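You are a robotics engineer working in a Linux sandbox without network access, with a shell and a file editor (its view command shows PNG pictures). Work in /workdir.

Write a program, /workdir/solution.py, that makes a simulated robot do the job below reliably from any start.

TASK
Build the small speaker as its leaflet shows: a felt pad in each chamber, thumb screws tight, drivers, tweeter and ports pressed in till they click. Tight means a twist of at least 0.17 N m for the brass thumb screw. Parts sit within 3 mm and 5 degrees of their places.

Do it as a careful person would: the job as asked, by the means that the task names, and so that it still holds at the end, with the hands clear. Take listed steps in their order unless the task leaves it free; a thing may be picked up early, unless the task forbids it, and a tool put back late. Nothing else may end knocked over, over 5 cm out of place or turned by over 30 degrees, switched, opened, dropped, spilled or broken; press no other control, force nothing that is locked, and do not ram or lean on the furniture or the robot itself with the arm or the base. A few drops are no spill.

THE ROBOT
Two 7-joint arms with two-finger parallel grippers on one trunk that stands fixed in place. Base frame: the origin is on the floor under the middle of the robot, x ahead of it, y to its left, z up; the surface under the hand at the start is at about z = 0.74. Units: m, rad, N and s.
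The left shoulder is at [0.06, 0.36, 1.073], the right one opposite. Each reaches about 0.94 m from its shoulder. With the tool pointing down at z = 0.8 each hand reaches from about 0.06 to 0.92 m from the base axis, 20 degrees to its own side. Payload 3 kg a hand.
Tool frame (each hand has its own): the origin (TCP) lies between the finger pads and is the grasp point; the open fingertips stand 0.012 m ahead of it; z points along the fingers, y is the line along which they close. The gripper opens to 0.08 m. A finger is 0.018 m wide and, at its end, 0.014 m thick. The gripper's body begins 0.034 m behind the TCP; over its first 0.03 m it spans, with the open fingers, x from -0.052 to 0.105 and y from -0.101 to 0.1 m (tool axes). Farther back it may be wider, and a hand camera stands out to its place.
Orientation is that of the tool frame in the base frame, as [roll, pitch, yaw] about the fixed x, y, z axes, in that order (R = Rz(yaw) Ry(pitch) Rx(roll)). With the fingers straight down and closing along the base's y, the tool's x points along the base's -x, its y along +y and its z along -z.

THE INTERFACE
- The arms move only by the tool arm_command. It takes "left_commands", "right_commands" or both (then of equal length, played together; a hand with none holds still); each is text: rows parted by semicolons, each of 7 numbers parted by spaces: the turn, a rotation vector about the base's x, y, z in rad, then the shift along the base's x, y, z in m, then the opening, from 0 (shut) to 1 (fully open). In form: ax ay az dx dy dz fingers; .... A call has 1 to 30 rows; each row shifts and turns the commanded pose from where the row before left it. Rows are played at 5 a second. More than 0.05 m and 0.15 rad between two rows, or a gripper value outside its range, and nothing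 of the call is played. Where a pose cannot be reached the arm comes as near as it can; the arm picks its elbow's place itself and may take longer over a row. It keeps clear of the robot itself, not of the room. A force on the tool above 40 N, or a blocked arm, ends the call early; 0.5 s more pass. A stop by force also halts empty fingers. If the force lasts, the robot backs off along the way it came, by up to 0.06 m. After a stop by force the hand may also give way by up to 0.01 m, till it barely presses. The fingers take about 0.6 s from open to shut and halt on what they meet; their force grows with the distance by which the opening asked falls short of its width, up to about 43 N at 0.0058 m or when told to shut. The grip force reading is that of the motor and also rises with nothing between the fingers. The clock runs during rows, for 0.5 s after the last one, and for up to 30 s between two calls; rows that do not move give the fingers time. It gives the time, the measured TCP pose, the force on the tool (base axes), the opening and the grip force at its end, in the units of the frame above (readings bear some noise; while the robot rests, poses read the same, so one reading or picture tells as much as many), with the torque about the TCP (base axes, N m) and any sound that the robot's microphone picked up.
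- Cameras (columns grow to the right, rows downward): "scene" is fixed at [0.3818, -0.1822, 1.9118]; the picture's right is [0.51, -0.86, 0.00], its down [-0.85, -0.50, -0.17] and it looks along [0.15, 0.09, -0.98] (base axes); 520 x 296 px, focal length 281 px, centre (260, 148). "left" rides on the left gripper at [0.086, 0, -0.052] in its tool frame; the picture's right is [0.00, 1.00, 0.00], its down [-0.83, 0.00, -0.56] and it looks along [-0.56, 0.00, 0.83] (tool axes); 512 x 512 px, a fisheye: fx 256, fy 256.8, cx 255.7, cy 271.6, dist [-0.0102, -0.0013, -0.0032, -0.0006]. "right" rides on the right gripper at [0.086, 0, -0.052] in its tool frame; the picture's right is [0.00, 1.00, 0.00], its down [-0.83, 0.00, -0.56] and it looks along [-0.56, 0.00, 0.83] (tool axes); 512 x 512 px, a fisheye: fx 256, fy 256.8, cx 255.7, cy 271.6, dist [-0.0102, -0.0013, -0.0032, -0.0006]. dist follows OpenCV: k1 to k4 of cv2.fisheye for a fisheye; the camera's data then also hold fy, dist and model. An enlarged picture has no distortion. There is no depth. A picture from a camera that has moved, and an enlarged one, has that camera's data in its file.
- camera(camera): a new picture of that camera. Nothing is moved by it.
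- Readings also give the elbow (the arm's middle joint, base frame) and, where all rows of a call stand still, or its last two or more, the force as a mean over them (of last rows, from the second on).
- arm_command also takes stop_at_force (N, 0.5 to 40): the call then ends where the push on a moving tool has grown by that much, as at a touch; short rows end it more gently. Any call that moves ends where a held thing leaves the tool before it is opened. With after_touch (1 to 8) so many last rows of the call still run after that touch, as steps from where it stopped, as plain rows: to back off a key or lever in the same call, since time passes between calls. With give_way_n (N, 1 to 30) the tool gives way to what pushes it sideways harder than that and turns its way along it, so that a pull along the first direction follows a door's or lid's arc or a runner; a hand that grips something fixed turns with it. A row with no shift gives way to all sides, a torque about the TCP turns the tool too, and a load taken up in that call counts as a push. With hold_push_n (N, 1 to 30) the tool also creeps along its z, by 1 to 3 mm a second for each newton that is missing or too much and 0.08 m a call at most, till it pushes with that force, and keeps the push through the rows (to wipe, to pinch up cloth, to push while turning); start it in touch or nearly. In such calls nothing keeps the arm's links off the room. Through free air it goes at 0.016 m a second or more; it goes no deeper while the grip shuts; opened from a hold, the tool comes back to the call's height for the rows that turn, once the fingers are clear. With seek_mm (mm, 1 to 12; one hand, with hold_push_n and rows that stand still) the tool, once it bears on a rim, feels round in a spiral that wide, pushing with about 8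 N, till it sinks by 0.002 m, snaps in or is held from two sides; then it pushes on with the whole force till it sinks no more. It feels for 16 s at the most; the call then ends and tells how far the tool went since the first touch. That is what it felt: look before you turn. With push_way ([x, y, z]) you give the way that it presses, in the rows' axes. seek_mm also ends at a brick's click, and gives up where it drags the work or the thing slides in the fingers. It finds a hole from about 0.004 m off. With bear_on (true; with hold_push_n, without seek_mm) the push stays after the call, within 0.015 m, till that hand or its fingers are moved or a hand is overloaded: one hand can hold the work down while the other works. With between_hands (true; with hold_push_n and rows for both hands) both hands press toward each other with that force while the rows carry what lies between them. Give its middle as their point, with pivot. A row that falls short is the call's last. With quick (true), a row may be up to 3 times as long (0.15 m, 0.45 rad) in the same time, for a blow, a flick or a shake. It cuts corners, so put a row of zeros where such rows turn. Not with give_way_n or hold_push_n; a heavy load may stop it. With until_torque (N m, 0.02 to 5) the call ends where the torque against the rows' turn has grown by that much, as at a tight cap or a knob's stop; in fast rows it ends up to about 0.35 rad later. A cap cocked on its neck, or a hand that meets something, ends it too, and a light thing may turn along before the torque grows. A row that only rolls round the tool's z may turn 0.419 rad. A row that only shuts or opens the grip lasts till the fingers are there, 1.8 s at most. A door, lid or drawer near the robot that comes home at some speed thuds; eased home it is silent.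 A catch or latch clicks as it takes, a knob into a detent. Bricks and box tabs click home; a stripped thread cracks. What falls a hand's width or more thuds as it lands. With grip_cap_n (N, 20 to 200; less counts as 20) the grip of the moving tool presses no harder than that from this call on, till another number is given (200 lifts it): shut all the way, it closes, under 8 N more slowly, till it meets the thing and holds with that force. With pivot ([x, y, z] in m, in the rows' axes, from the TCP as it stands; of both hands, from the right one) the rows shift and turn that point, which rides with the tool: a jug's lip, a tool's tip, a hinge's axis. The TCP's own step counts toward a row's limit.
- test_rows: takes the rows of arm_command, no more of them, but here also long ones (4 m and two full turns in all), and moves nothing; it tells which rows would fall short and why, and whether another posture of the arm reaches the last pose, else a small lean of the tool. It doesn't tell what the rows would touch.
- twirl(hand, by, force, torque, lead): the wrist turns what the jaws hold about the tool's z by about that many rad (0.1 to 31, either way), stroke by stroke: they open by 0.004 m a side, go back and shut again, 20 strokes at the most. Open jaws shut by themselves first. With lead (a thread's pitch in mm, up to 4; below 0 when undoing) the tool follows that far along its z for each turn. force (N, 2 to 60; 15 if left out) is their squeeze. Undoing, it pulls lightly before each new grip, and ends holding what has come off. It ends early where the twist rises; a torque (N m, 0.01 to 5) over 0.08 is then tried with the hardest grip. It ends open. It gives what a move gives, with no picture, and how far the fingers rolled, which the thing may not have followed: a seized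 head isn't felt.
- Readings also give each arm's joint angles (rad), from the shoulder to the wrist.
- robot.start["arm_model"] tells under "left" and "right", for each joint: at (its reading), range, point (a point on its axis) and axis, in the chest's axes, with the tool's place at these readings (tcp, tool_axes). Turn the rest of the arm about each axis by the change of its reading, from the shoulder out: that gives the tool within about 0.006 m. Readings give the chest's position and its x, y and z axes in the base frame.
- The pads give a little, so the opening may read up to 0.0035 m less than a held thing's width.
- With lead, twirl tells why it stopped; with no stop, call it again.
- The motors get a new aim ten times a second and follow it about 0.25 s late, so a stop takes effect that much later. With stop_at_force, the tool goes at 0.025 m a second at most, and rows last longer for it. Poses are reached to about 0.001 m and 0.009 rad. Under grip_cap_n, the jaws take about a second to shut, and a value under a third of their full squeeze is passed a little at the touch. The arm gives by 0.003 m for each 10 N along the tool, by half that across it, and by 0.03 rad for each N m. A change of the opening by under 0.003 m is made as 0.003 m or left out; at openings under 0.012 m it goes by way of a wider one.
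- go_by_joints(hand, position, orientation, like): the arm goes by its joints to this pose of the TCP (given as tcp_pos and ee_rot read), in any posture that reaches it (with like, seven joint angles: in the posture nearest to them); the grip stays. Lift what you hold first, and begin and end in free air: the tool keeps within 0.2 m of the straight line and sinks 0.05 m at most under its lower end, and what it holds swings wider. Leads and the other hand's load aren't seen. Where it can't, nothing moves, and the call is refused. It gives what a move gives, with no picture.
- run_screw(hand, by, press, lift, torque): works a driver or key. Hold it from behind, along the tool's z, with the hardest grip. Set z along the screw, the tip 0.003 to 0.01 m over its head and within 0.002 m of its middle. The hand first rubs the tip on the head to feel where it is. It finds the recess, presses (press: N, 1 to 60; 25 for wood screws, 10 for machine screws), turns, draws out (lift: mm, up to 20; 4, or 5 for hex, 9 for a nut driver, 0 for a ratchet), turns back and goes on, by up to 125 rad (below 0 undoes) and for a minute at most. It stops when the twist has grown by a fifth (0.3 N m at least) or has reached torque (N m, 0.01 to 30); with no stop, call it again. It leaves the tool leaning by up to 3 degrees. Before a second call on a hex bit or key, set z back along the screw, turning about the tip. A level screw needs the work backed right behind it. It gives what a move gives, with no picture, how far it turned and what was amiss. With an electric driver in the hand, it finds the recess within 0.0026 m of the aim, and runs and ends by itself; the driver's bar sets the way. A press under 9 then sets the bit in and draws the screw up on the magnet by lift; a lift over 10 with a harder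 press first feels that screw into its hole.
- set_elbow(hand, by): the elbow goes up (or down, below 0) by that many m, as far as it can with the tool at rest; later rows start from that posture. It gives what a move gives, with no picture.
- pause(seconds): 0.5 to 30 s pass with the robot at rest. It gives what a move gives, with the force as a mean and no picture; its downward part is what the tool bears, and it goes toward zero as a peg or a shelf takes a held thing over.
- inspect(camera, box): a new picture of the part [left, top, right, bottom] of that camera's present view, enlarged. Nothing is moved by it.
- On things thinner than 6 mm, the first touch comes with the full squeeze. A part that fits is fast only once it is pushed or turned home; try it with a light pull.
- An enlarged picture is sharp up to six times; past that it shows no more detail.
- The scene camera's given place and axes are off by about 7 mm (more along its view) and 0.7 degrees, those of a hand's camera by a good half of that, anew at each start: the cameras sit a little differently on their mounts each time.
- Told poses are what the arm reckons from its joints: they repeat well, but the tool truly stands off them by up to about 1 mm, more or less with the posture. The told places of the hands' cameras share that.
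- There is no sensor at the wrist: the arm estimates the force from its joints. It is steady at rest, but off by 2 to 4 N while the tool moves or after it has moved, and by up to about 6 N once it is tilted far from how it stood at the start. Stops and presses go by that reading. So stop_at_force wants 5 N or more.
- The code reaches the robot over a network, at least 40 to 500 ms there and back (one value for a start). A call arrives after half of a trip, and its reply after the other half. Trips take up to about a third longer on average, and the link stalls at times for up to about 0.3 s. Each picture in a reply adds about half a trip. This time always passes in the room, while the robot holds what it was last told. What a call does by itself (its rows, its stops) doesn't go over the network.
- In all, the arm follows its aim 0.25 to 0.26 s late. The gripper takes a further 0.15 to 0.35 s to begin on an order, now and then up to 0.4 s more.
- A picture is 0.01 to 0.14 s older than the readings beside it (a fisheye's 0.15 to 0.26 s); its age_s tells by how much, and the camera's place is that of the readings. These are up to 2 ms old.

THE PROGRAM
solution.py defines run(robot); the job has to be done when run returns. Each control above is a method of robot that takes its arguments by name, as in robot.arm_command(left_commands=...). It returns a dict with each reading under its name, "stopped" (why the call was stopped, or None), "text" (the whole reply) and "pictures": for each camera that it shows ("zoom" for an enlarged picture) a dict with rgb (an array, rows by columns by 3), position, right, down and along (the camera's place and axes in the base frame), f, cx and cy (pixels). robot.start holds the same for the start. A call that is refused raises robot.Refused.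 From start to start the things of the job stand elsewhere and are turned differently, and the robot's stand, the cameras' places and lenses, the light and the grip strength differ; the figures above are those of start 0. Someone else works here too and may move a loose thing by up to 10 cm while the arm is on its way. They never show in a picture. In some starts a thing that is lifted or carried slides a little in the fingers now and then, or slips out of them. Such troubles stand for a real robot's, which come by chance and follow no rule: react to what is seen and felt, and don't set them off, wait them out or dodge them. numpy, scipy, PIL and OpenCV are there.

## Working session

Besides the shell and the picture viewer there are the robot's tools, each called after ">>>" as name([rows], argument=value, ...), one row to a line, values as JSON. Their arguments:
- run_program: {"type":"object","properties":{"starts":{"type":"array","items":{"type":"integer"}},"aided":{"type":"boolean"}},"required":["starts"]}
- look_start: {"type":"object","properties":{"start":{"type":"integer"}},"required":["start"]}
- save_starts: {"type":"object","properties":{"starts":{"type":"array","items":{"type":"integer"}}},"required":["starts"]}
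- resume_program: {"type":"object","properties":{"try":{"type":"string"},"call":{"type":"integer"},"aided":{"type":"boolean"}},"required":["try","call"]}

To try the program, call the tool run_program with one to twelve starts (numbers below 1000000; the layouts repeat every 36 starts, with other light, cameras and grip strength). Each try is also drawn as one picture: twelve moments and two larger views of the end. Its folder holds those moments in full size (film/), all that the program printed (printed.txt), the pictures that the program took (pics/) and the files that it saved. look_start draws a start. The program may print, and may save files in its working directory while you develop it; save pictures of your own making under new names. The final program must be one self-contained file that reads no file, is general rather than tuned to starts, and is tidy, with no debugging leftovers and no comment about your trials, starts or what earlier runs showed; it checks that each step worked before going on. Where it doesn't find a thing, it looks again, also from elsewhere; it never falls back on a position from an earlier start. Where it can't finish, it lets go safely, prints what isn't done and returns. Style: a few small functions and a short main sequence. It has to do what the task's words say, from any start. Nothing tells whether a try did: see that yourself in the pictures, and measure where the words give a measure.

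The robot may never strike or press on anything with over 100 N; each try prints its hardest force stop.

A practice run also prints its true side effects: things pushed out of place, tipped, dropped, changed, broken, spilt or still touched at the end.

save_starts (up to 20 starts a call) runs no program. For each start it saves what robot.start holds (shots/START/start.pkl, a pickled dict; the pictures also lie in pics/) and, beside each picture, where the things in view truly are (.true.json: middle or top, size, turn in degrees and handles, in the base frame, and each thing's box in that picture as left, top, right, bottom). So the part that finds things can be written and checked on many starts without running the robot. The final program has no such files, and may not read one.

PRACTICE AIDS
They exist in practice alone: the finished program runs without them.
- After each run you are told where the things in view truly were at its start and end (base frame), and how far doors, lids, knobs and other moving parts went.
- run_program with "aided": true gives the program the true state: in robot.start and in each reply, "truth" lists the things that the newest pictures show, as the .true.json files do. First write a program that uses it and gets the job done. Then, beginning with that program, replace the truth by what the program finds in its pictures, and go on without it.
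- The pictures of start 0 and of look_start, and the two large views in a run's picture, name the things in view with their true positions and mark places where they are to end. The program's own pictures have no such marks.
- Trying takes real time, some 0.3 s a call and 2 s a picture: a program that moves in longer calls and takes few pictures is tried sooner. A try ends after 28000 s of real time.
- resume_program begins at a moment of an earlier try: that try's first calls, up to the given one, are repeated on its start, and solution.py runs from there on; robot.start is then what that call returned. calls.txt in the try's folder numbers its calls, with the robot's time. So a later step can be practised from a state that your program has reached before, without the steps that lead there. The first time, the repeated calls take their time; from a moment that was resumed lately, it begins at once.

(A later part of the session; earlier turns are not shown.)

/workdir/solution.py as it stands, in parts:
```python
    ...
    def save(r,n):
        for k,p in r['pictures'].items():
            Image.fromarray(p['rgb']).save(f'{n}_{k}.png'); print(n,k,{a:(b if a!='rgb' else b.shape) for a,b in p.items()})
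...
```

View /workdir/runs/002_start0/film.png

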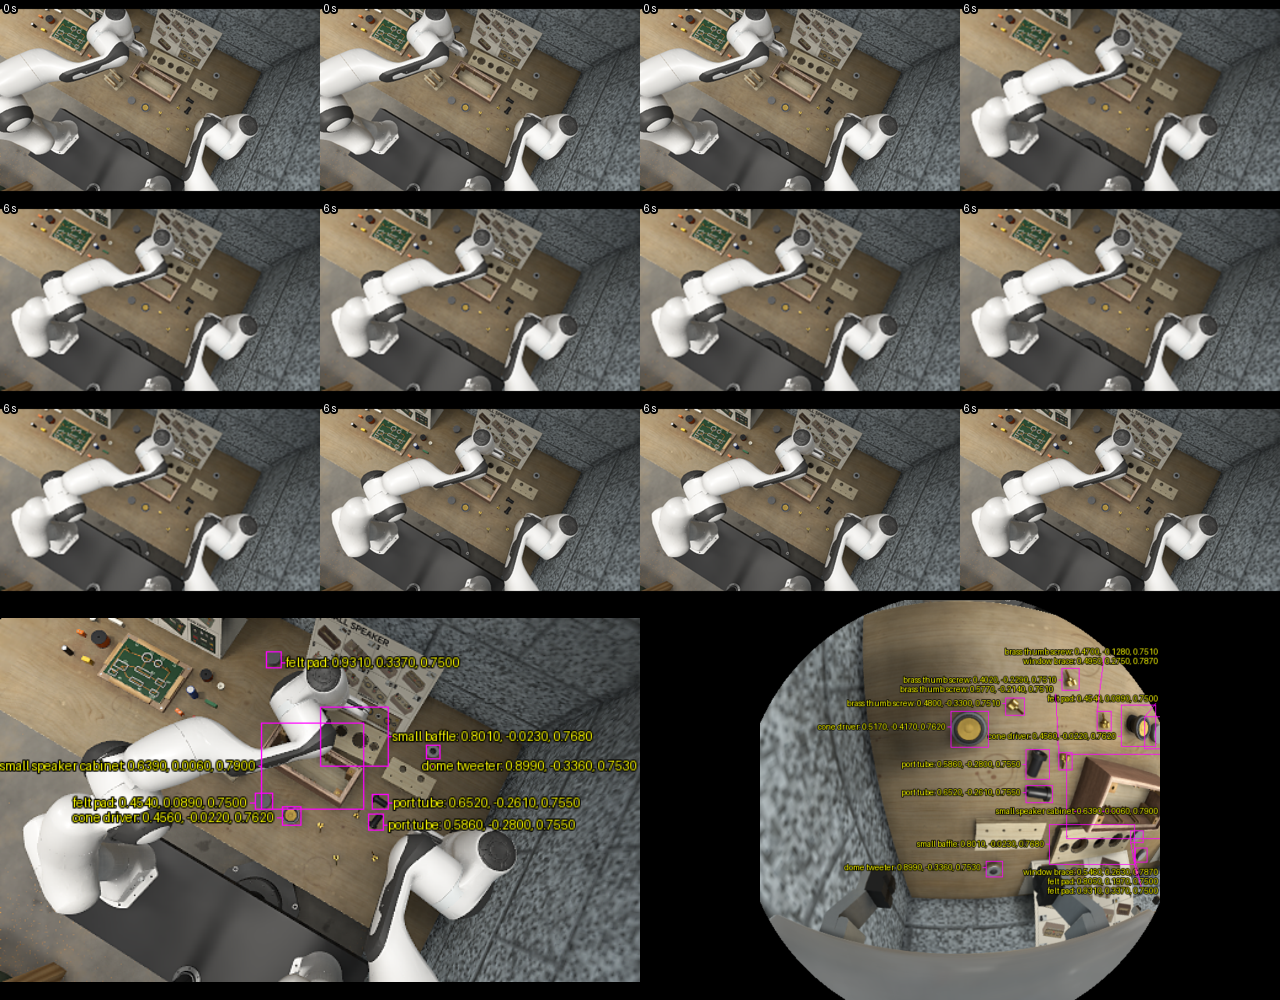

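```bash
cd /workdir; cat > mont.py <<'E'
import sys
from PIL import Image
def mont(files,out='m.png',cols=3,scale=1.0,rot=0):
    ims=[Image.open(f).convert('RGB').rotate(rot) for f in files]
    ims=[i.resize((int(i.width*scale),int(i.height*scale)),Image.LANCZOS) for i in ims]
    w=max(i.width for i in ims);h=max(i.height for i in ims)
    cols=min(cols,len(ims))
    W=Image.new('RGB',(w*cols,h*((len(ims)+cols-1)//cols)))
    for k,i in enumerate(ims): W.paste(i,(w*(k%cols),h*(k//cols)))
    W.save(out)
if __name__=='__main__':
    mont(sys.argv[4:],cols=int(sys.argv[1]),scale=float(sys.argv[2]),rot=int(sys.argv[3]))
E
python3 mont.py 3 1 180 runs/002_start0/{a_left,b_left,c_zoom}.png
```

```text
(no output)
```

View /workdir/m.png

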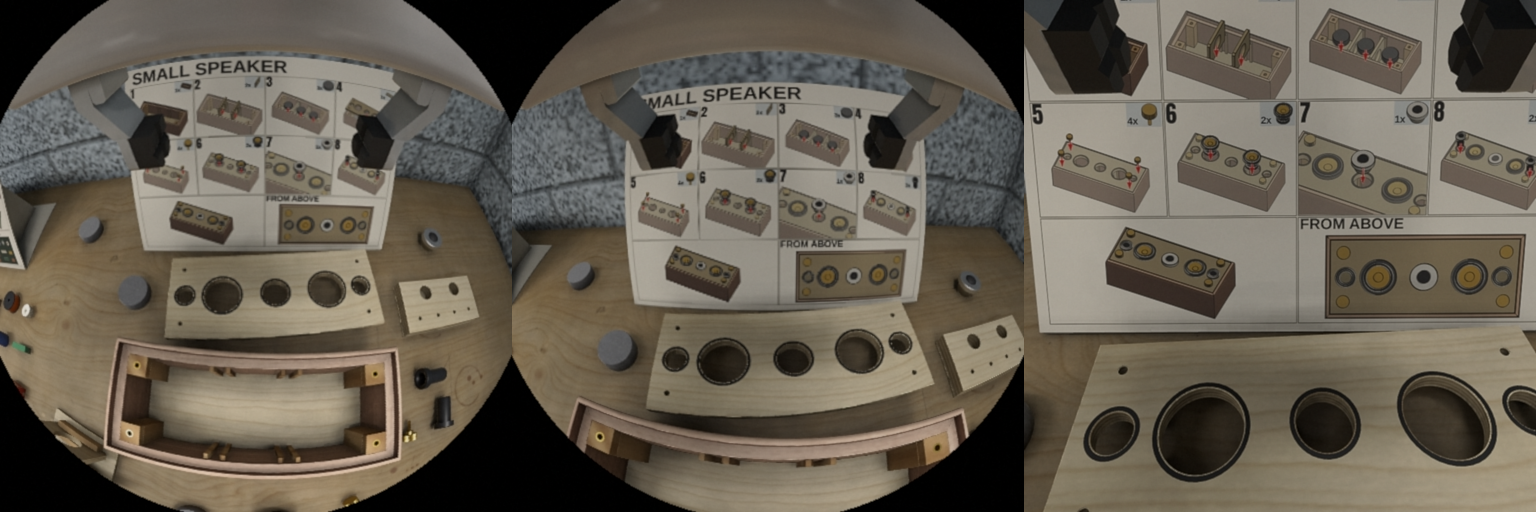

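```bash
cd /workdir; cat > solution.py <<'E'
import numpy as np, cv2
from PIL import Image
from scipy.spatial.transform import Rotation as Rot
def proj(p,X):
    d=np.asarray(X)-p['position']; c=np.array([d@p['right'],d@p['down'],d@p['along']])
    r=np.hypot(c[0],c[1]); th=np.arctan2(r,c[2]); k=p['dist']
    td=th*(1+k[0]*th**2+k[1]*th**4+k[2]*th**6+k[3]*th**8)
    return np.array([p['cx']+p['f']*td*c[0]/r,p['cy']+p['fy']*td*c[1]/r])
def run(robot):
    def zoom(h,p,X,half):
        u,v=proj(p,X)
        r=robot.inspect(camera=h,box=[int(max(0,u-half)),int(max(0,v-half)),int(min(512,u+half)),int(min(512,v+half))]); print(r['text'])
    def go(h,pos,pitch=0,yaw=np.pi):
        r=robot.go_by_joints(hand=h,position=pos,orientation=[np.pi,pitch,yaw]); print(r[h+'_tcp_pos'],r[h+'_joint angles'])
        return robot.camera(camera=h)['pictures'][h]
    p=go('left',[0.78,0.0,1.0],0.6)
    for box in ([130,150,260,280],[250,150,380,280],[130,240,260,370],[250,240,380,370],[170,50,340,220]):
        robot.inspect(camera='left',box=box)
    p=go('left',[0.76,0.0,1.0],0)
    zoom('left',p,[0.639,0.006,0.82],190)
    zoom('left',p,[0.639,0.12,0.82],70)
    zoom('left',p,[0.639,0.0,0.82],90)
    p=go('left',[0.46,0.28,0.92],0)
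    zoom('left',p,[0.52,0.27,0.78],90)
    p=go('left',[0.52,0.36,0.92],0,np.pi/2)
    zoom('left',p,[0.52,0.27,0.78],90)
    p=go('left',[0.45,0.4,1.1],0)
    p=go('right',[0.55,-0.27,0.85],0.3)
    zoom('right',p,[0.586,-0.28,0.755],50)
    zoom('right',p,[0.652,-0.261,0.755],50)
    zoom('right',p,[0.577,-0.214,0.751],43)
    zoom('right',p,[0.48,-0.33,0.751],50)
    zoom('right',p,[0.76,-0.29,0.755],70)
    p=go('right',[0.44,-0.417,0.80],0.6)
    zoom('right',p,[0.517,-0.417,0.762],70)
    p=go('right',[0.44,-0.417,0.95],0.0)
    p=go('right',[0.82,-0.336,0.9],0.0)
    zoom('right',p,[0.76,-0.29,0.755],120)
    p=go('right',[0.84,-0.37,0.83],0.6)
    zoom('right',p,[0.899,-0.336,0.753],50)
E
```

```text
(no output)
```

>>> run_program(starts=[0])

```text
start 0: the program ran to its end; ended at 31 s after 38 calls; force stops 0; side effects: none; picture: runs/003_start0/film.png
truly, at the start (base frame, m): small speaker cabinet middle [0.639, 0.006, 0.79], turned -92.0 degrees; window brace middle [0.495, 0.275, 0.787], turned -103.0 degrees; window brace middle [0.546, 0.263, 0.787], turned -103.0 degrees; felt pad middle [0.454, 0.089, 0.75], turned -33.0 degrees; felt pad middle [0.805, 0.197, 0.75], turned -65.0 degrees; felt pad middle [0.931, 0.337, 0.75], turned 17.0 degrees; small baffle middle [0.801, -0.023, 0.768], turned -87.0 degrees; brass thumb screw middle [0.47, -0.128, 0.751], turned -155.0 degrees; brass thumb screw middle [0.577, -0.214, 0.751], turned 0.0 degrees; brass thumb screw middle [0.402, -0.229, 0.751], turned -150.0 degrees; brass thumb screw middle [0.48, -0.33, 0.751], turned 53.0 degrees; cone driver middle [0.456, -0.022, 0.762], turned 108.0 degrees; cone driver middle [0.517, -0.417, 0.762], turned 178.0 degrees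; dome tweeter middle [0.899, -0.336, 0.753], turned 17.0 degrees; port tube middle [0.586, -0.28, 0.755], turned -9.0 degrees; port tube middle [0.652, -0.261, 0.755], turned -165.0 degrees
truly, at the end (base frame, m): small speaker cabinet middle [0.639, 0.006, 0.79], turned -92.0 degrees; window brace middle [0.495, 0.275, 0.787], turned -103.0 degrees; window brace middle [0.546, 0.263, 0.787], turned -103.0 degrees; felt pad middle [0.454, 0.089, 0.75], turned -33.0 degrees; felt pad middle [0.805, 0.197, 0.75], turned -65.0 degrees; felt pad middle [0.931, 0.337, 0.75], turned 17.0 degrees; small baffle middle [0.801, -0.023, 0.768], turned -87.0 degrees; brass thumb screw middle [0.47, -0.128, 0.751], turned -155.0 degrees; brass thumb screw middle [0.577, -0.214, 0.751], turned 0.0 degrees; brass thumb screw middle [0.402, -0.229, 0.751], turned -150.0 degrees; brass thumb screw middle [0.48, -0.33, 0.751], turned 53.0 degrees; cone driver middle [0.456, -0.022, 0.762], turned 108.0 degrees; cone driver middle [0.517, -0.417, 0.762], turned 178.0 degrees; dome tweeter middle [0.899, -0.336, 0.753], turned 17.0 degrees; port tube middle [0.586, -0.28, 0.755], turned -9.0 degrees; port tube middle [0.652, -0.261, 0.755], turned -165.0 degrees
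[0.7798, -0.0003, 0.9995] [0.45, 0.663, 0.042, 1.463, -0.59, 0.546, 0.916]
[0.7601, 0.0002, 0.9999] [0.489, 0.972, -0.031, 0.75, 0.026, 1.422, 0.466]
0.47 times; it has an f, cx and cy of its own
1.06 times; it has an f, cx and cy of its own
0.47 times; it has an f, cx and cy of its own
[0.4593, 0.2802, 0.9203] [0.068, -0.15, 0.133, 2.691, 0.038, 0.6, 0.171]
2.55 times; it has an f, cx and cy of its own
[0.5198, 0.3604, 0.9206] [0.054, -0.009, -0.056, 2.522, -0.002, 0.63, -1.573]
2.47 times; it has an f, cx and cy of its own
[0.4492, 0.4004, 1.0998] [-0.927, -0.679, 0.709, 2.475, 0.442, 1.248, -0.485]
[0.5501, -0.2702, 0.8504] [0.838, 0.298, -0.518, 2.539, 0.672, 0.073, -0.304]
4.92 times; it has an f, cx and cy of its own
4.86 times; it has an f, cx and cy of its own
5.12 times; it has an f, cx and cy of its own
2.03 times; it has an f, cx and cy of its own
3.06 times; it has an f, cx and cy of its own
[0.4393, -0.4173, 0.8006] [-1.669, -0.885, 1.932, 2.782, 2.477, 0.771, -1.82]
3.29 times; it has an f, cx and cy of its own
[0.4401, -0.4169, 0.9499] [-1.37, -0.857, 1.267, 2.662, 0.96, 1.075, -0.841]
[0.8201, -0.3359, 0.8998] [-2.583, -1.1, 2.227, 1.143, 0.834, 1.26, -0.302]
0.80 times; it has an f, cx and cy of its own
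[0.8398, -0.3703, 0.8297] [-2.3, -1.395, 1.977, 1.496, 1.827, 0.728, -0.86]
4.75 times; it has an f, cx and cy of its own
```

```bash
cd /workdir; ls runs/003_start0/pics/*.png | tr '\n' ' '; P=runs/003_start0/pics; python3 mont.py 3 1 180 $P/002_left.png $P/00[3-7]_zoom.png; cp m.png m1.png;  python3 mont.py 3 1 180 $P/009_left.png $P/01[0-2]_zoom.png $P/015_zoom.png $P/018_zoom.png; cp m.png m2.png;  python3 mont.py 3 1 180 $P/02[3-7]_zoom.png $P/03*_zoom.png
```

```text
runs/003_start0/pics/000_left.png runs/003_start0/pics/000_right.png runs/003_start0/pics/000_scene.png runs/003_start0/pics/002_left.png runs/003_start0/pics/003_zoom.png runs/003_start0/pics/004_zoom.png runs/003_start0/pics/005_zoom.png runs/003_start0/pics/006_zoom.png runs/003_start0/pics/007_zoom.png runs/003_start0/pics/009_left.png runs/003_start0/pics/010_zoom.png runs/003_start0/pics/011_zoom.png runs/003_start0/pics/012_zoom.png runs/003_start0/pics/015_left.png runs/003_start0/pics/016_zoom.png runs/003_start0/pics/018_left.png runs/003_start0/pics/019_zoom.png runs/003_start0/pics/022_left.png runs/003_start0/pics/024_right.png runs/003_start0/pics/025_zoom.png runs/003_start0/pics/026_zoom.png runs/003_start0/pics/027_zoom.png runs/003_start0/pics/028_zoom.png runs/003_start0/pics/029_zoom.png runs/003_start0/pics/032_right.png runs/003_start0/pics/033_zoom.png runs/003_start0/pics/035_right.png runs/003_start0/pics/038_right.png runs/003_start0/pics/039_zoom.png runs/003_start0/pics/041_right.png runs/003_start0/pics/042_zoom.png Traceback (most recent call last):
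  File "/workdir/mont.py", line 12, in <module>
    mont(sys.argv[4:],cols=int(sys.argv[1]),scale=float(sys.argv[2]),rot=int(sys.argv[3]))
    ~~~~^^^^^^^^^^^^^^^^^^^^^^^^^^^^^^^^^^^^^^^^^^^^^^^^^^^^^^^^^^^^^^^^^^^^^^^^^^^^^^^^^^
  File "/workdir/mont.py", line 4, in mont
    ims=[Image.open(f).convert('RGB').rotate(rot) for f in files]
         ~~~~~~~~~~^^^
    fp = builtins.open(filename, "rb")
FileNotFoundError: [Errno 2] No such file or directory: 'runs/003_start0/pics/015_zoom.png'
```

View /workdir/m1.png

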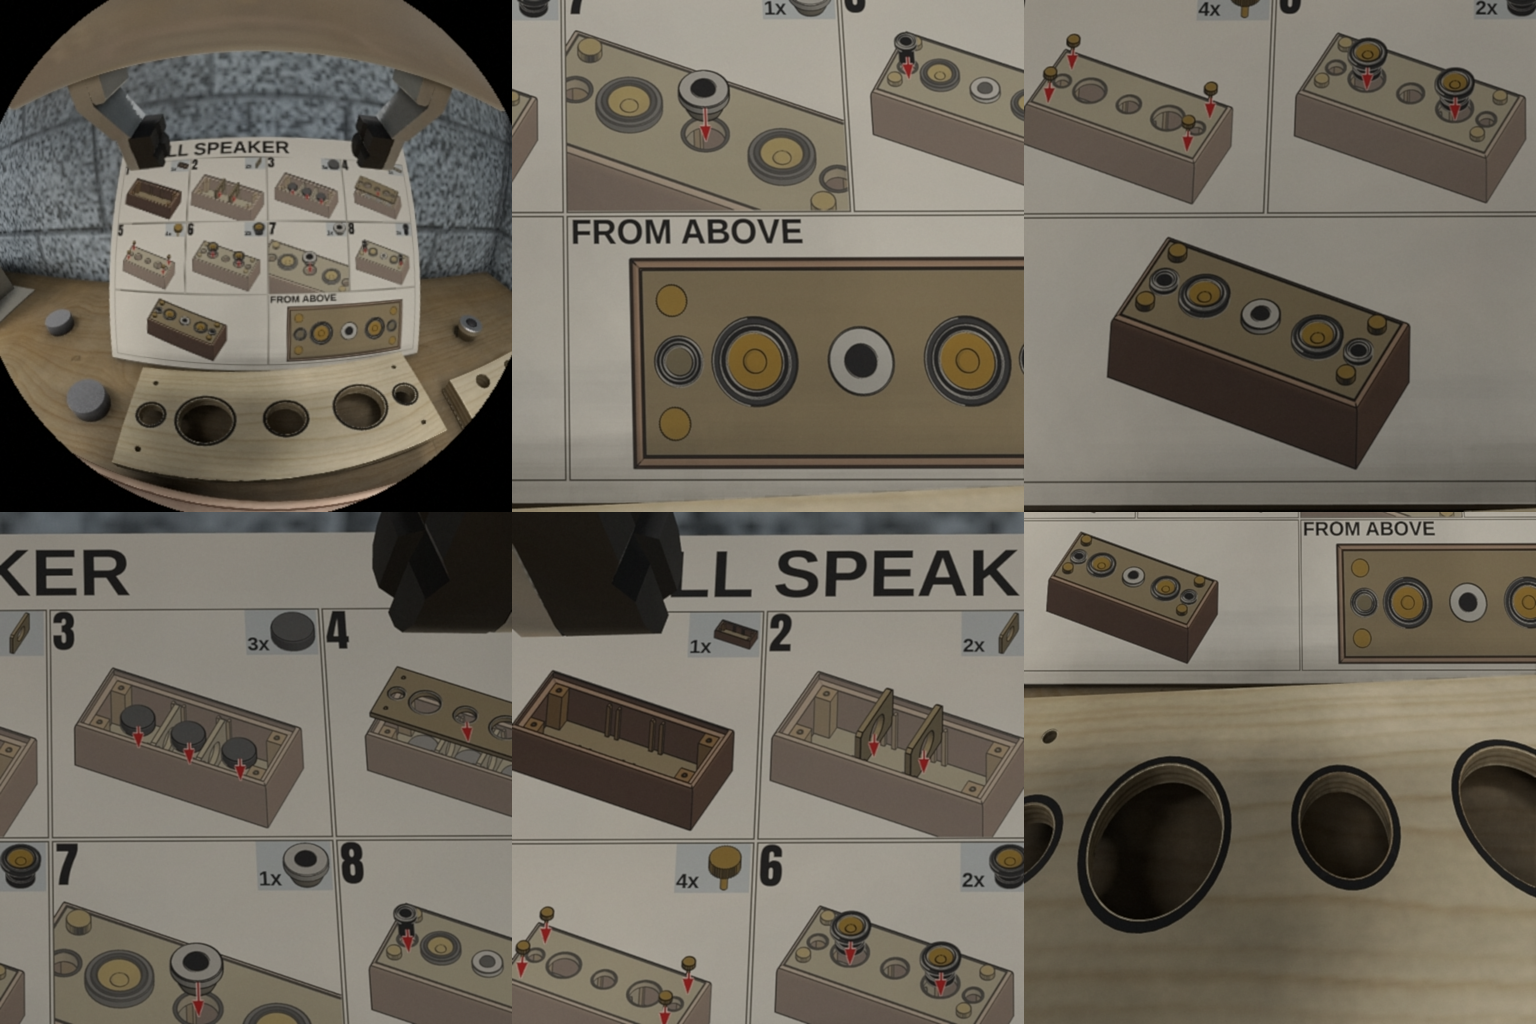

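View /workdir/m2.png

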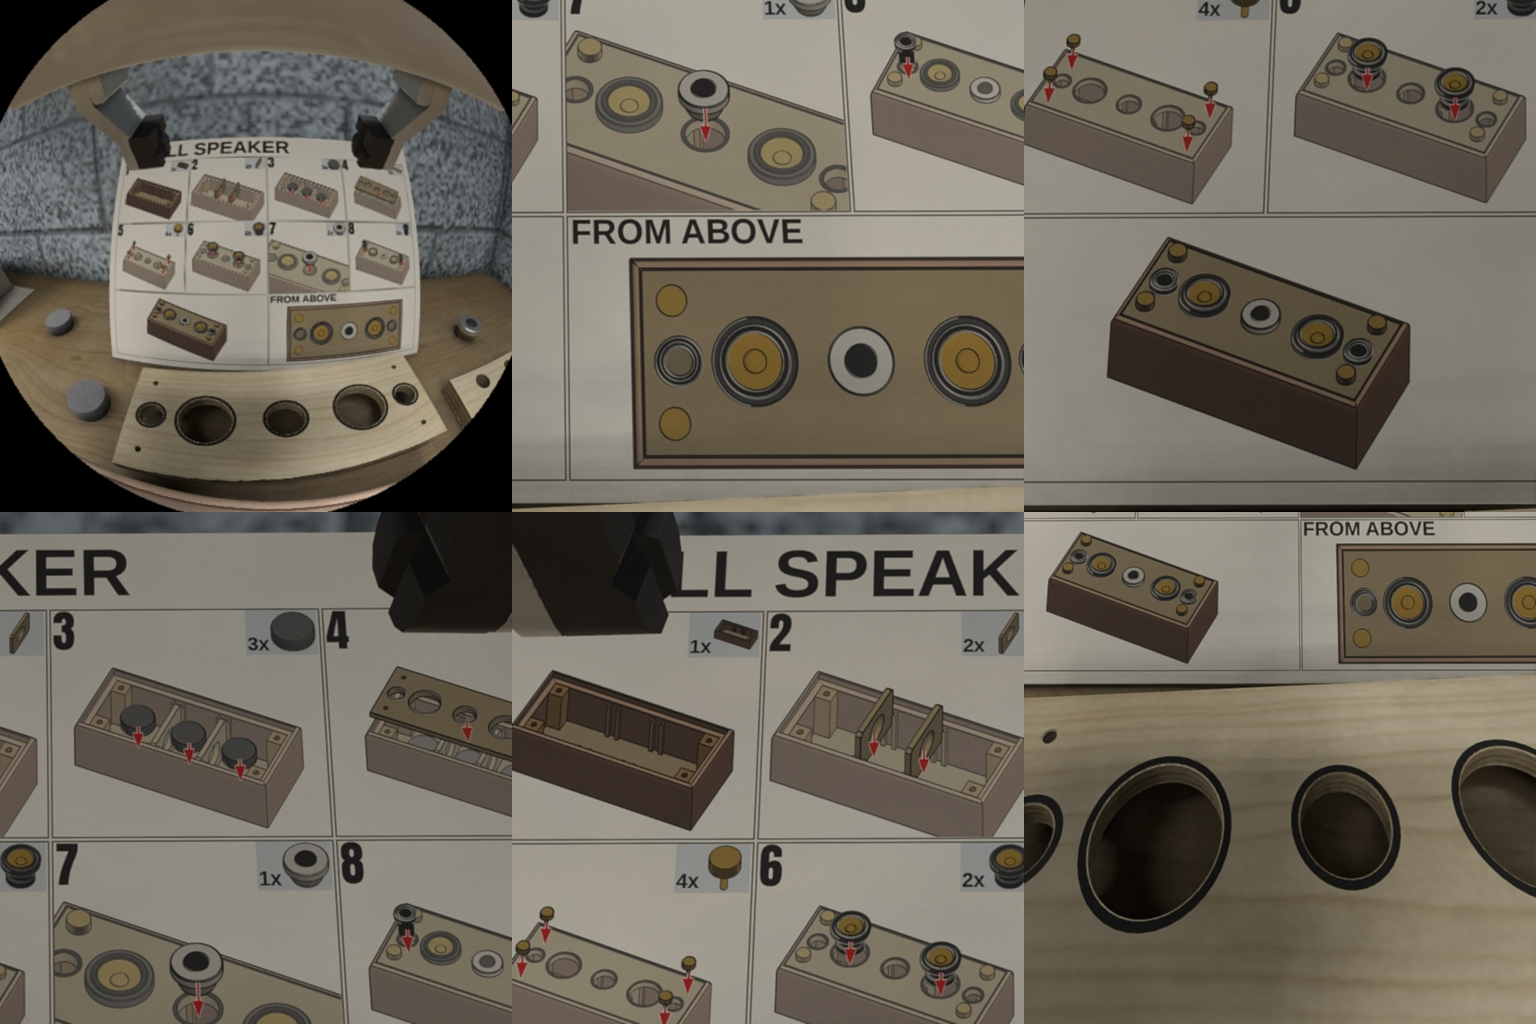

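View /workdir/m.png

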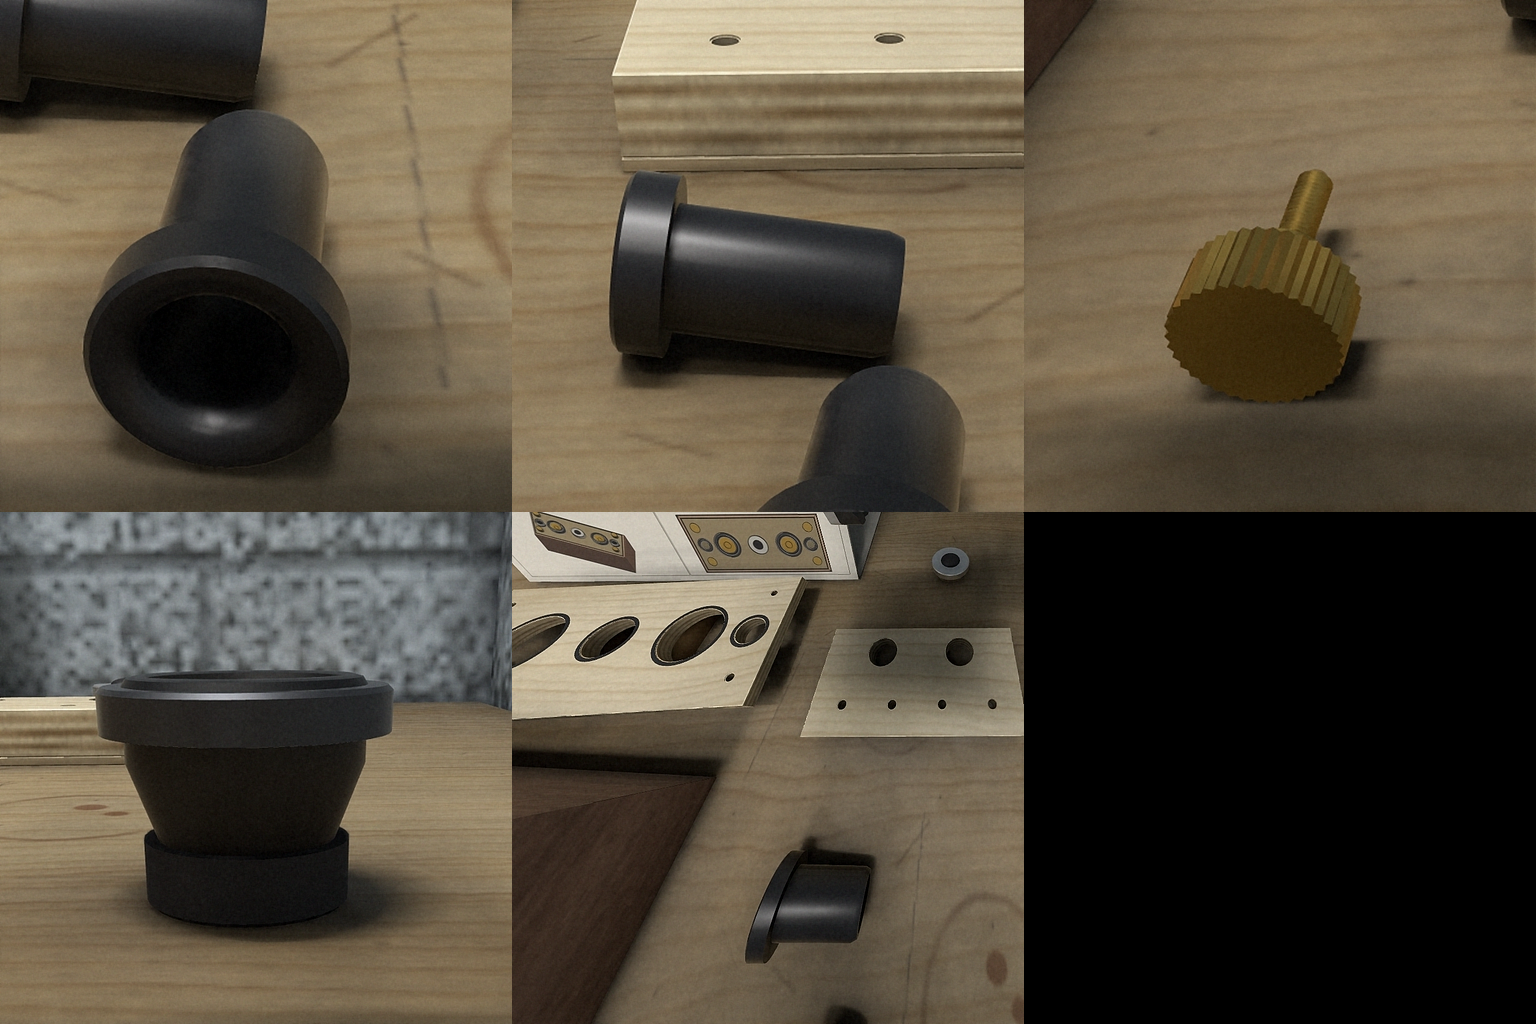

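```bash
cd /workdir; P=runs/003_start0/pics; python3 mont.py 3 1 180 $P/009_left.png $P/01[0-2]_zoom.png $P/016_zoom.png $P/019_zoom.png $P/028_zoom.png $P/029_zoom.png $P/042_zoom.png
```

```text
(no output)
```

View /workdir/m.png

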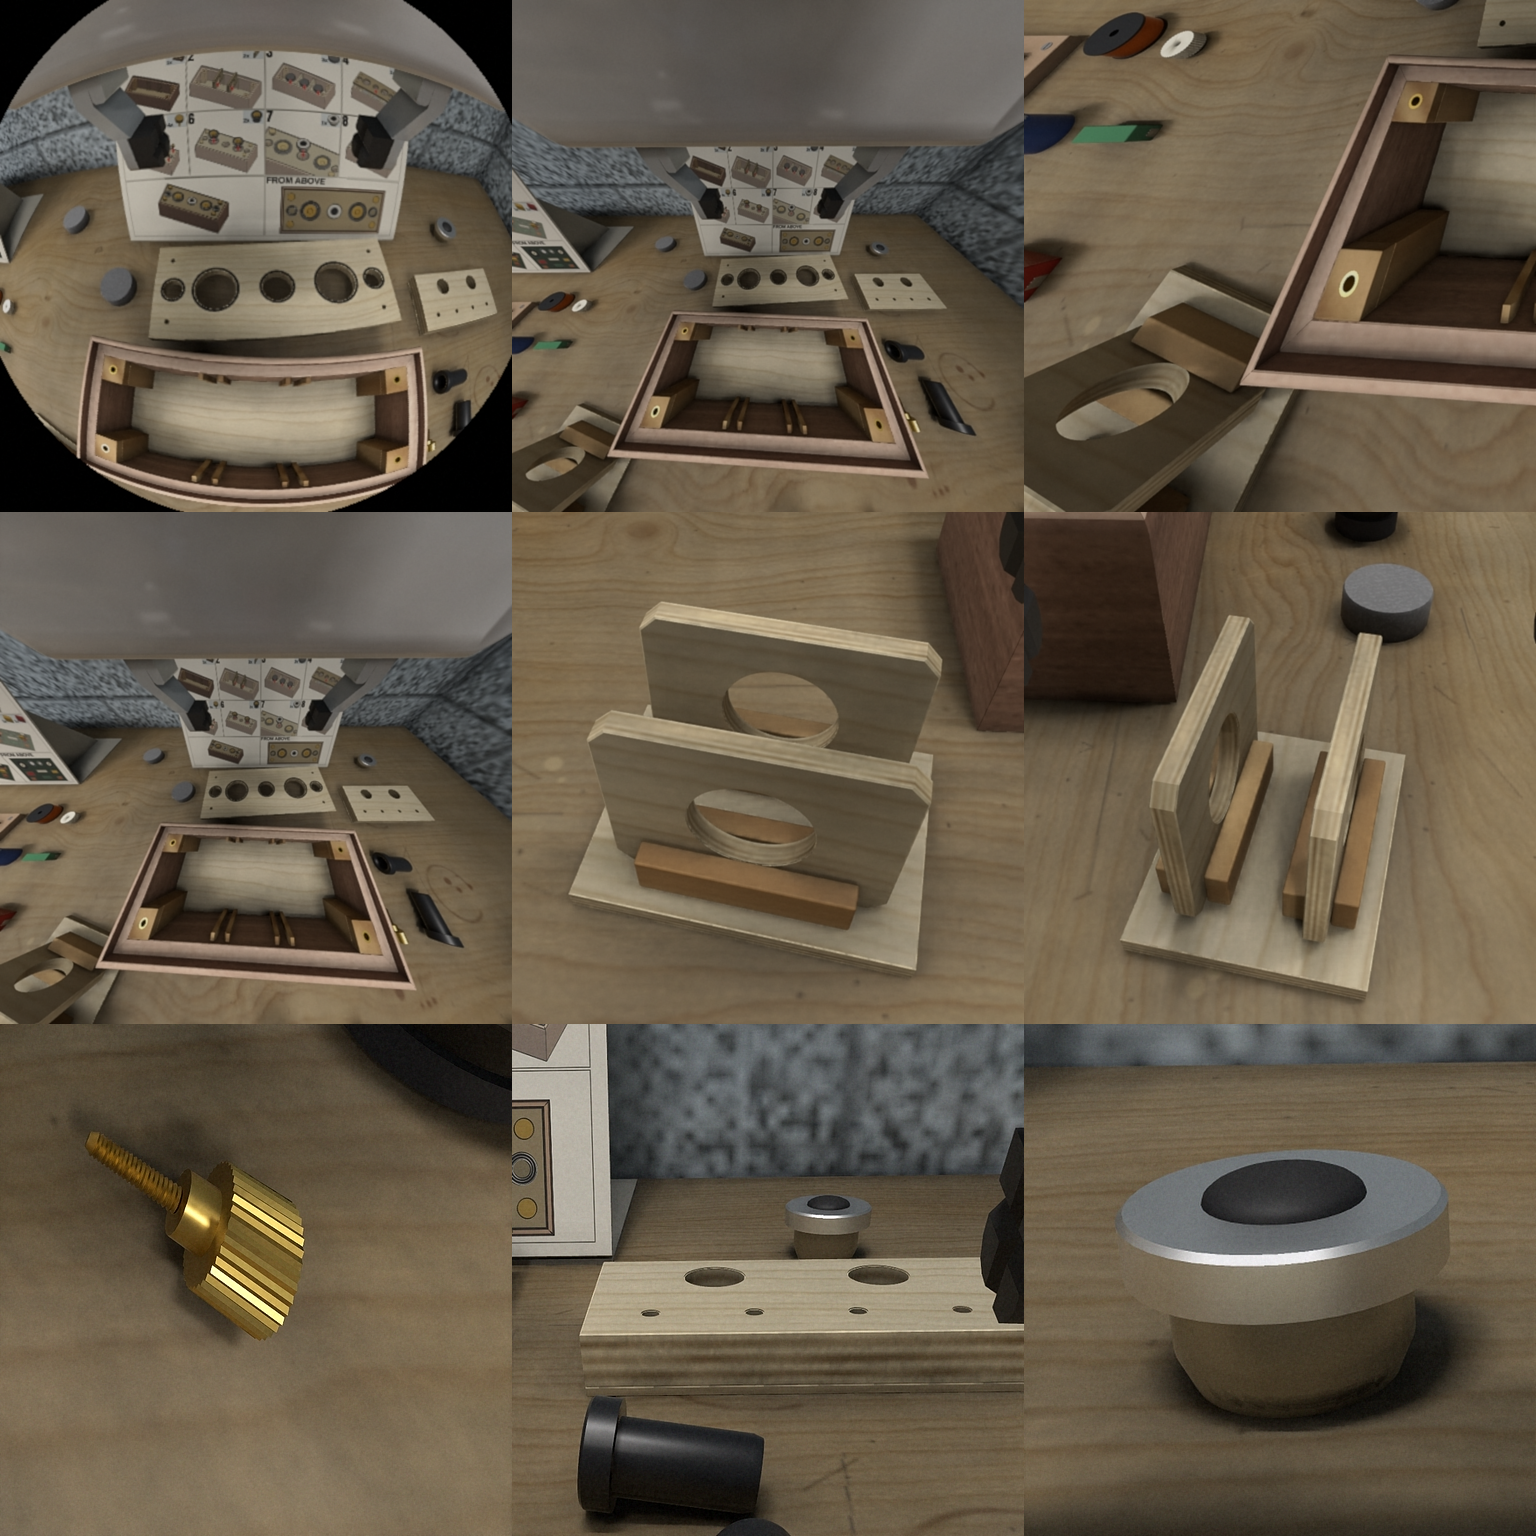

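```bash
mkdir -p /workdir/src; cd /workdir; cat > src/base.py <<'E'
import numpy as np, cv2, pickle
from scipy.spatial.transform import Rotation as Rot
from scipy.optimize import least_squares
PI=np.pi
def rot(v): return cv2.Rodrigues(np.asarray(v,float))[0]
def rotvec(R): return Rot.from_matrix(R).as_rotvec()
def Rz(a): return rot([0,0,a])
def down(yaw,lean=0.0):
    "tool pointing down, its x (camera side) along yaw; lean>0 lifts the camera side"
    return Rz(yaw)@np.diag([1.,-1,-1])@rot([0,lean,0])
class Chain:
    def __init__(s,start,hand):
        m=start['arm_model'][hand]
        s.q0=np.array(m['at']); s.lim=np.array(m['range'])
        C=np.array(start['chest axes']).T; c=np.array(start['chest position'])
        s.pt=np.array(m['point'])@C.T+c; s.ax=np.array(m['axis'])@C.T; s.ax/=np.linalg.norm(s.ax,axis=1)[:,None]
        s.tcp=C@np.array(m['tcp'])+c; s.R=C@np.array(m['tool_axes']).T
    def fk(s,q):
        R=np.eye(3); t=np.zeros(3); P=np.empty((7,3)); A=np.empty((7,3))
        for i in range(7):
            P[i]=R@s.pt[i]+t; A[i]=R@s.ax[i]
            Ri=rot(s.ax[i]*(q[i]-s.q0[i])); t=t+R@(s.pt[i]-Ri@s.pt[i]); R=R@Ri
        return R@s.tcp+t,R@s.R,P,A
    def ik(s,p,R,q,rest=np.array([0,.2,0,1.9,0,1.0,-.8]),w=np.array([.1,.1,1,.1,.5,.1,.02]),margin=.1):
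        q=np.array(q,float); lo,hi=s.lim[:,0]+margin,s.lim[:,1]-margin
        lo[3]=0.55
        for it in range(80):
            x,Rx,P,A=s.fk(q)
            e=np.r_[p-x,0.3*rotvec(R@Rx.T)]
            J=np.vstack([np.cross(A,x-P).T,0.3*A.T])
            Ji=J.T@np.linalg.inv(J@J.T+1e-4*np.eye(6))
            dq=Ji@e
            if it<60: dq+=(np.eye(7)-Ji@J)@(0.5*w*(rest-q))
            q=np.clip(q+dq/max(1,np.abs(dq).max()/0.4),lo,hi)
        return q,np.linalg.norm(e)
class Arm:
    def __init__(s,robot,hand):
        s.robot=robot; s.hand=hand; s.chain=Chain(robot.start,hand); s.jaw=1.0; s.read(robot.start)
    def read(s,r):
        h=s.hand; s.r=r
        s.p=np.array(r[h+'_tcp_pos']); s.R=Rot.from_euler('xyz',r[h+'_ee_rot']).as_matrix()
        s.q=np.array(r[h+'_joint angles']); s.F=np.array(r[h+'_ft_force']); s.T=np.array(r[h+'_wrist_torque']); s.width=r[h+'_opening']; s.gf=r[h+'_gripper_force']
        return r
    def log(s,tag=''):
        extra=[l for l in s.r['text'].split('\n') if not l.startswith(('left_','right_','chest','time_s','left joints','right joints'))]
        print(tag,s.hand,'t',s.r['time_s'],'p',s.p,'F',s.F,'T',s.T,'w',s.width,'gf',s.gf,'stop',s.r['stopped'],extra)
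    def rows(s,rows,**kw):
        txt=';'.join(' '.join(f'{v:.5f}' for v in r) for r in rows)
        return s.read(s.robot.arm_command(**{s.hand+'_commands':txt},**kw))
    def move(s,p,R=None,step=0.03,settle=1,**kw):
        d=np.asarray(p)-s.p; a=np.zeros(3) if R is None else rotvec(R@s.R.T)
        n=int(min(29,max(1,np.ceil(np.linalg.norm(d)/step),np.ceil(np.linalg.norm(a)/0.12))))
        return s.rows([np.r_[a/n,d/n,s.jaw]]*n+[np.r_[np.zeros(6),s.jaw]]*settle,**kw)
    def grip(s,width,n=1,**kw):
        s.jaw=width/0.08
        return s.rows([np.r_[np.zeros(6),s.jaw]]*n,**kw)
    def solve(s,p,R):
        best=None
        for q7 in (-2.6,-0.8,1.0):
            q,e=s.chain.ik(np.asarray(p),R,[0,.3,0,1.8,0,1,q7])
            c=e*1000+abs(q[2])+abs(q[4])
            if best is None or c<best[0]: best=(c,q,e)
        return best[1:]
    def go(s,p,R):
        q,e=s.solve(p,R)
        if e>1e-3: print('IK fail',e,p,q.round(2))
        s.read(s.robot.go_by_joints(hand=s.hand,position=[float(v) for v in p],orientation=[float(v) for v in Rot.from_matrix(R).as_euler('xyz')],like=[float(v) for v in q]))
        print('go',s.hand,s.p,'want',q.round(2),'got',s.q.round(2))
        return s.r
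    def pic(s): 
        s.last=s.robot.camera(camera=s.hand)['pictures'][s.hand]; return s.last
    def zoom(s,X,half):
        d=s.R.T@(np.asarray(X)-s.p)-[0.086,0,-0.052]
        c=np.array([[0,1,0],[-0.8264,0,-0.5631],[-0.5631,0,0.8264]])@d
        r=np.hypot(c[0],c[1]); th=np.arctan2(r,c[2]); u,v=256+256*th*c[0]/r,271+256*th*c[1]/r
        return s.robot.inspect(camera=s.hand,box=[int(max(0,u-half)),int(max(0,v-half)),int(min(512,u+half)),int(min(512,v+half))])['pictures']['zoom']
np.set_printoptions(precision=4,suppress=True,linewidth=200)
E
cat > src/e1.py <<'E'
def run(robot):
    L,R=Arm(robot,'left'),Arm(robot,'right')
    L.go([0.5,0.15,1.0],down(PI))
    for d in ([0.001,0,0],[0.001,0,0],[0,0,0],[-0.0005,0,0],[-0.0005,0,0],[0,0.0005,0],[0,0.0005,0],[0,0,-0.02],[0,0,0],[0,0,0.02],[0,0,0],[0.04,0,0],[0,0,0],[-0.04,0,0]):
        L.rows([np.r_[0,0,0,d,1]]); print(d,L.p,L.r['left_ee_rot'],L.F,L.r['time_s'])
    for k in range(3):
        L.move([0.52,0.13,0.98],down(PI)); print(L.p,L.r['left_ee_rot'])
    # left vertical, right horizontal looking at it
    L.go([0.5,0.0,1.0],down(PI/2))
    Rh=down(PI/2,0)@rot([0,np.radians(50),0])
    print(Rh)
    Rh=down(-PI/2,np.radians(-56))
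    R.go([0.5,-0.2,1.08],Rh)
    R.pic(); R.zoom([0.5,0,1.05],100)
    L.go([0.5,0.0,1.0],down(PI))
    R.pic(); R.zoom([0.5,0,1.05],100); R.zoom([0.5,0,1.01],45)
    L.go([0.5,0.0,1.0],down(0))
    R.zoom([0.5,0,1.05],100)
    L.go([0.5,0.0,1.0],down(PI/2))
    R.zoom([0.5,0,1.01],55)
    L.grip(0.02); L.log()
    R.zoom([0.5,0,1.01],45)
    L.pic()
    L.grip(0.0); L.log()
    L.pic()
E
cat src/base.py src/e1.py > solution.py
```

```text
(no output)
```

>>> run_program(starts=[0])

```text
start 0: the program ran to its end; ended at 37 s after 35 calls; force stops 0; side effects: none; picture: runs/004_start0/film.png
truly, at the start (base frame, m): small speaker cabinet middle [0.639, 0.006, 0.79], turned -92.0 degrees; window brace middle [0.495, 0.275, 0.787], turned -103.0 degrees; window brace middle [0.546, 0.263, 0.787], turned -103.0 degrees; felt pad middle [0.454, 0.089, 0.75], turned -33.0 degrees; felt pad middle [0.805, 0.197, 0.75], turned -65.0 degrees; felt pad middle [0.931, 0.337, 0.75], turned 17.0 degrees; small baffle middle [0.801, -0.023, 0.768], turned -87.0 degrees; brass thumb screw middle [0.47, -0.128, 0.751], turned -155.0 degrees; brass thumb screw middle [0.577, -0.214, 0.751], turned 0.0 degrees; brass thumb screw middle [0.402, -0.229, 0.751], turned -150.0 degrees; brass thumb screw middle [0.48, -0.33, 0.751], turned 53.0 degrees; cone driver middle [0.456, -0.022, 0.762], turned 108.0 degrees; cone driver middle [0.517, -0.417, 0.762], turned 178.0 degrees; dome tweeter middle [0.899, -0.336, 0.753], turned 17.0 degrees; port tube middle [0.586, -0.28, 0.755], turned -9.0 degrees; port tube middle [0.652, -0.261, 0.755], turned -165.0 degrees
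truly, at the end (base frame, m): small speaker cabinet middle [0.639, 0.006, 0.79], turned -92.0 degrees; window brace middle [0.495, 0.275, 0.787], turned -103.0 degrees; window brace middle [0.546, 0.263, 0.787], turned -103.0 degrees; felt pad middle [0.454, 0.089, 0.75], turned -33.0 degrees; felt pad middle [0.805, 0.197, 0.75], turned -65.0 degrees; felt pad middle [0.931, 0.337, 0.75], turned 17.0 degrees; small baffle middle [0.801, -0.023, 0.768], turned -87.0 degrees; brass thumb screw middle [0.47, -0.128, 0.751], turned -155.0 degrees; brass thumb screw middle [0.577, -0.214, 0.751], turned 0.0 degrees; brass thumb screw middle [0.402, -0.229, 0.751], turned -150.0 degrees; cone driver middle [0.456, -0.022, 0.762], turned 108.0 degrees; dome tweeter middle [0.899, -0.336, 0.753], turned 17.0 degrees; port tube middle [0.586, -0.28, 0.755], turned -9.0 degrees; port tube middle [0.652, -0.261, 0.755], turned -165.0 degrees; brace rack middle [0.521, 0.269, 0.753], turned -103.0 degrees; baffle rest middle [0.801, -0.023, 0.751], turned -87.0 degrees
go left [0.5001 0.1504 0.9999] want [ 0.4  -0.09  0.04  2.37  0.    0.86  0.44] got [ 0.31 -0.09  0.13  2.37  0.02  0.86  0.43]
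[0.001, 0, 0] [0.5015 0.15   0.9999] [3.142, 0.0, 3.142] [0.6 0.7 0.2] 2.8
[0.001, 0, 0] [0.5019 0.1507 1.0001] [3.142, 0.0, 3.142] [0.3 0.4 0.2] 3.5
[0, 0, 0] [0.5019 0.1507 1.    ] [3.142, 0.0, 3.142] [0.3 0.4 0.2] 4.3
[-0.0005, 0, 0] [0.5019 0.1507 1.    ] [3.142, 0.0, 3.142] [0.4 0.4 0.2] 5.1
[-0.0005, 0, 0] [0.5012 0.15   0.9998] [3.142, 0.0, 3.142] [0.8 0.9 0.3] 5.8
[0, 0.0005, 0] [0.5013 0.15   0.9999] [3.142, 0.0, 3.142] [0.8 0.9 0.3] 6.6
[0, 0.0005, 0] [0.5004 0.1509 0.9998] [3.142, 0.0, 3.142] [1.  0.8 0. ] 7.4
[0, 0, -0.02] [0.5008 0.1511 0.9804] [3.142, 0.0, 3.142] [ 0.3 -0.2  0.7] 8.1
[0, 0, 0] [0.501  0.1514 0.9804] [3.142, 0.0, 3.142] [ 0.2 -0.4  0.3] 8.9
[0, 0, 0.02] [0.5011 0.1514 0.9998] [3.142, 0.0, 3.142] [ 1.6  0.5 -0.6] 9.7
[0, 0, 0] [0.5011 0.1511 1.0002] [3.142, 0.0, 3.142] [ 2.1  0.6 -0.3] 10.4
[0.04, 0, 0] [0.541  0.1505 1.0006] [3.142, -0.002, 3.142] [1.7 0.3 0.2] 11.2
[0, 0, 0] [0.5412 0.1511 0.9999] [3.142, 0.0, 3.142] [1.5 0.3 0.3] 12.0
[-0.04, 0, 0] [0.5007 0.1512 1.    ] [3.142, 0.002, 3.142] [-0.6  0.6 -0.4] 12.9
[0.5203 0.1294 0.9801] [3.142, 0.0, 3.142]
[0.5199 0.1305 0.9801] [3.142, 0.0, 3.142]
[0.5206 0.1294 0.9802] [3.142, 0.0, 3.142]
go left [ 0.5001 -0.0003  1.    ] want [ 0.63  0.14  0.06  2.08 -0.01  0.92 -0.88] got [ 0.55  0.14  0.14  2.08 -0.03  0.92 -0.87]
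[[ 0.      1.      0.    ]
 [ 0.6428 -0.      0.766 ]
 [ 0.766   0.     -0.6428]]
go right [ 0.4996 -0.2001  1.0803] want [ 0.12 -0.23 -0.08  2.45  1.08  1.18 -2.11] got [ 0.13 -0.23 -0.09  2.45  1.08  1.18 -2.11]
go left [ 0.4999 -0.0001  1.0001] want [ 0.63  0.14  0.06  2.08 -0.01  0.92  0.69] got [ 0.62  0.14  0.06  2.09 -0.01  0.92  0.69]
go left [0.4999 0.0002 1.0001] want [ 0.62  0.14  0.06  2.08 -0.01  0.92 -2.45] got [ 0.6   0.14  0.09  2.09 -0.02  0.92 -2.44]
go left [0.4997 0.     1.0003] want [ 0.63  0.14  0.06  2.08 -0.01  0.92 -0.88] got [ 0.67  0.14  0.02  2.08 -0.    0.92 -0.88]
 left t 35.3 p [0.4997 0.     1.0003] F [ 0.8  1.5 -0.7] T [-0.16  0.04 -0.05] w 0.0198 gf 0.2 stop None []
 left t 36.6 p [0.4997 0.     1.0003] F [ 0.8  1.5 -0.7] T [-0.16  0.04 -0.05] w 0.0 gf 32.8 stop None []
```

```bash
cd /workdir; P=runs/004_start0/pics; ls $P/*.png | tr '\n' ' '; python3 mont.py 3 1 0 $P/0[1-9]*_zoom.png $P/0[1-9]*_left.png $(ls $P/0[1-9]*_right.png | head -1)
```

```text
runs/004_start0/pics/000_left.png runs/004_start0/pics/000_right.png runs/004_start0/pics/000_scene.png runs/004_start0/pics/025_right.png runs/004_start0/pics/026_zoom.png runs/004_start0/pics/028_right.png runs/004_start0/pics/029_zoom.png runs/004_start0/pics/030_zoom.png runs/004_start0/pics/033_zoom.png runs/004_start0/pics/035_zoom.png runs/004_start0/pics/037_zoom.png runs/004_start0/pics/038_left.png runs/004_start0/pics/041_left.png 
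```

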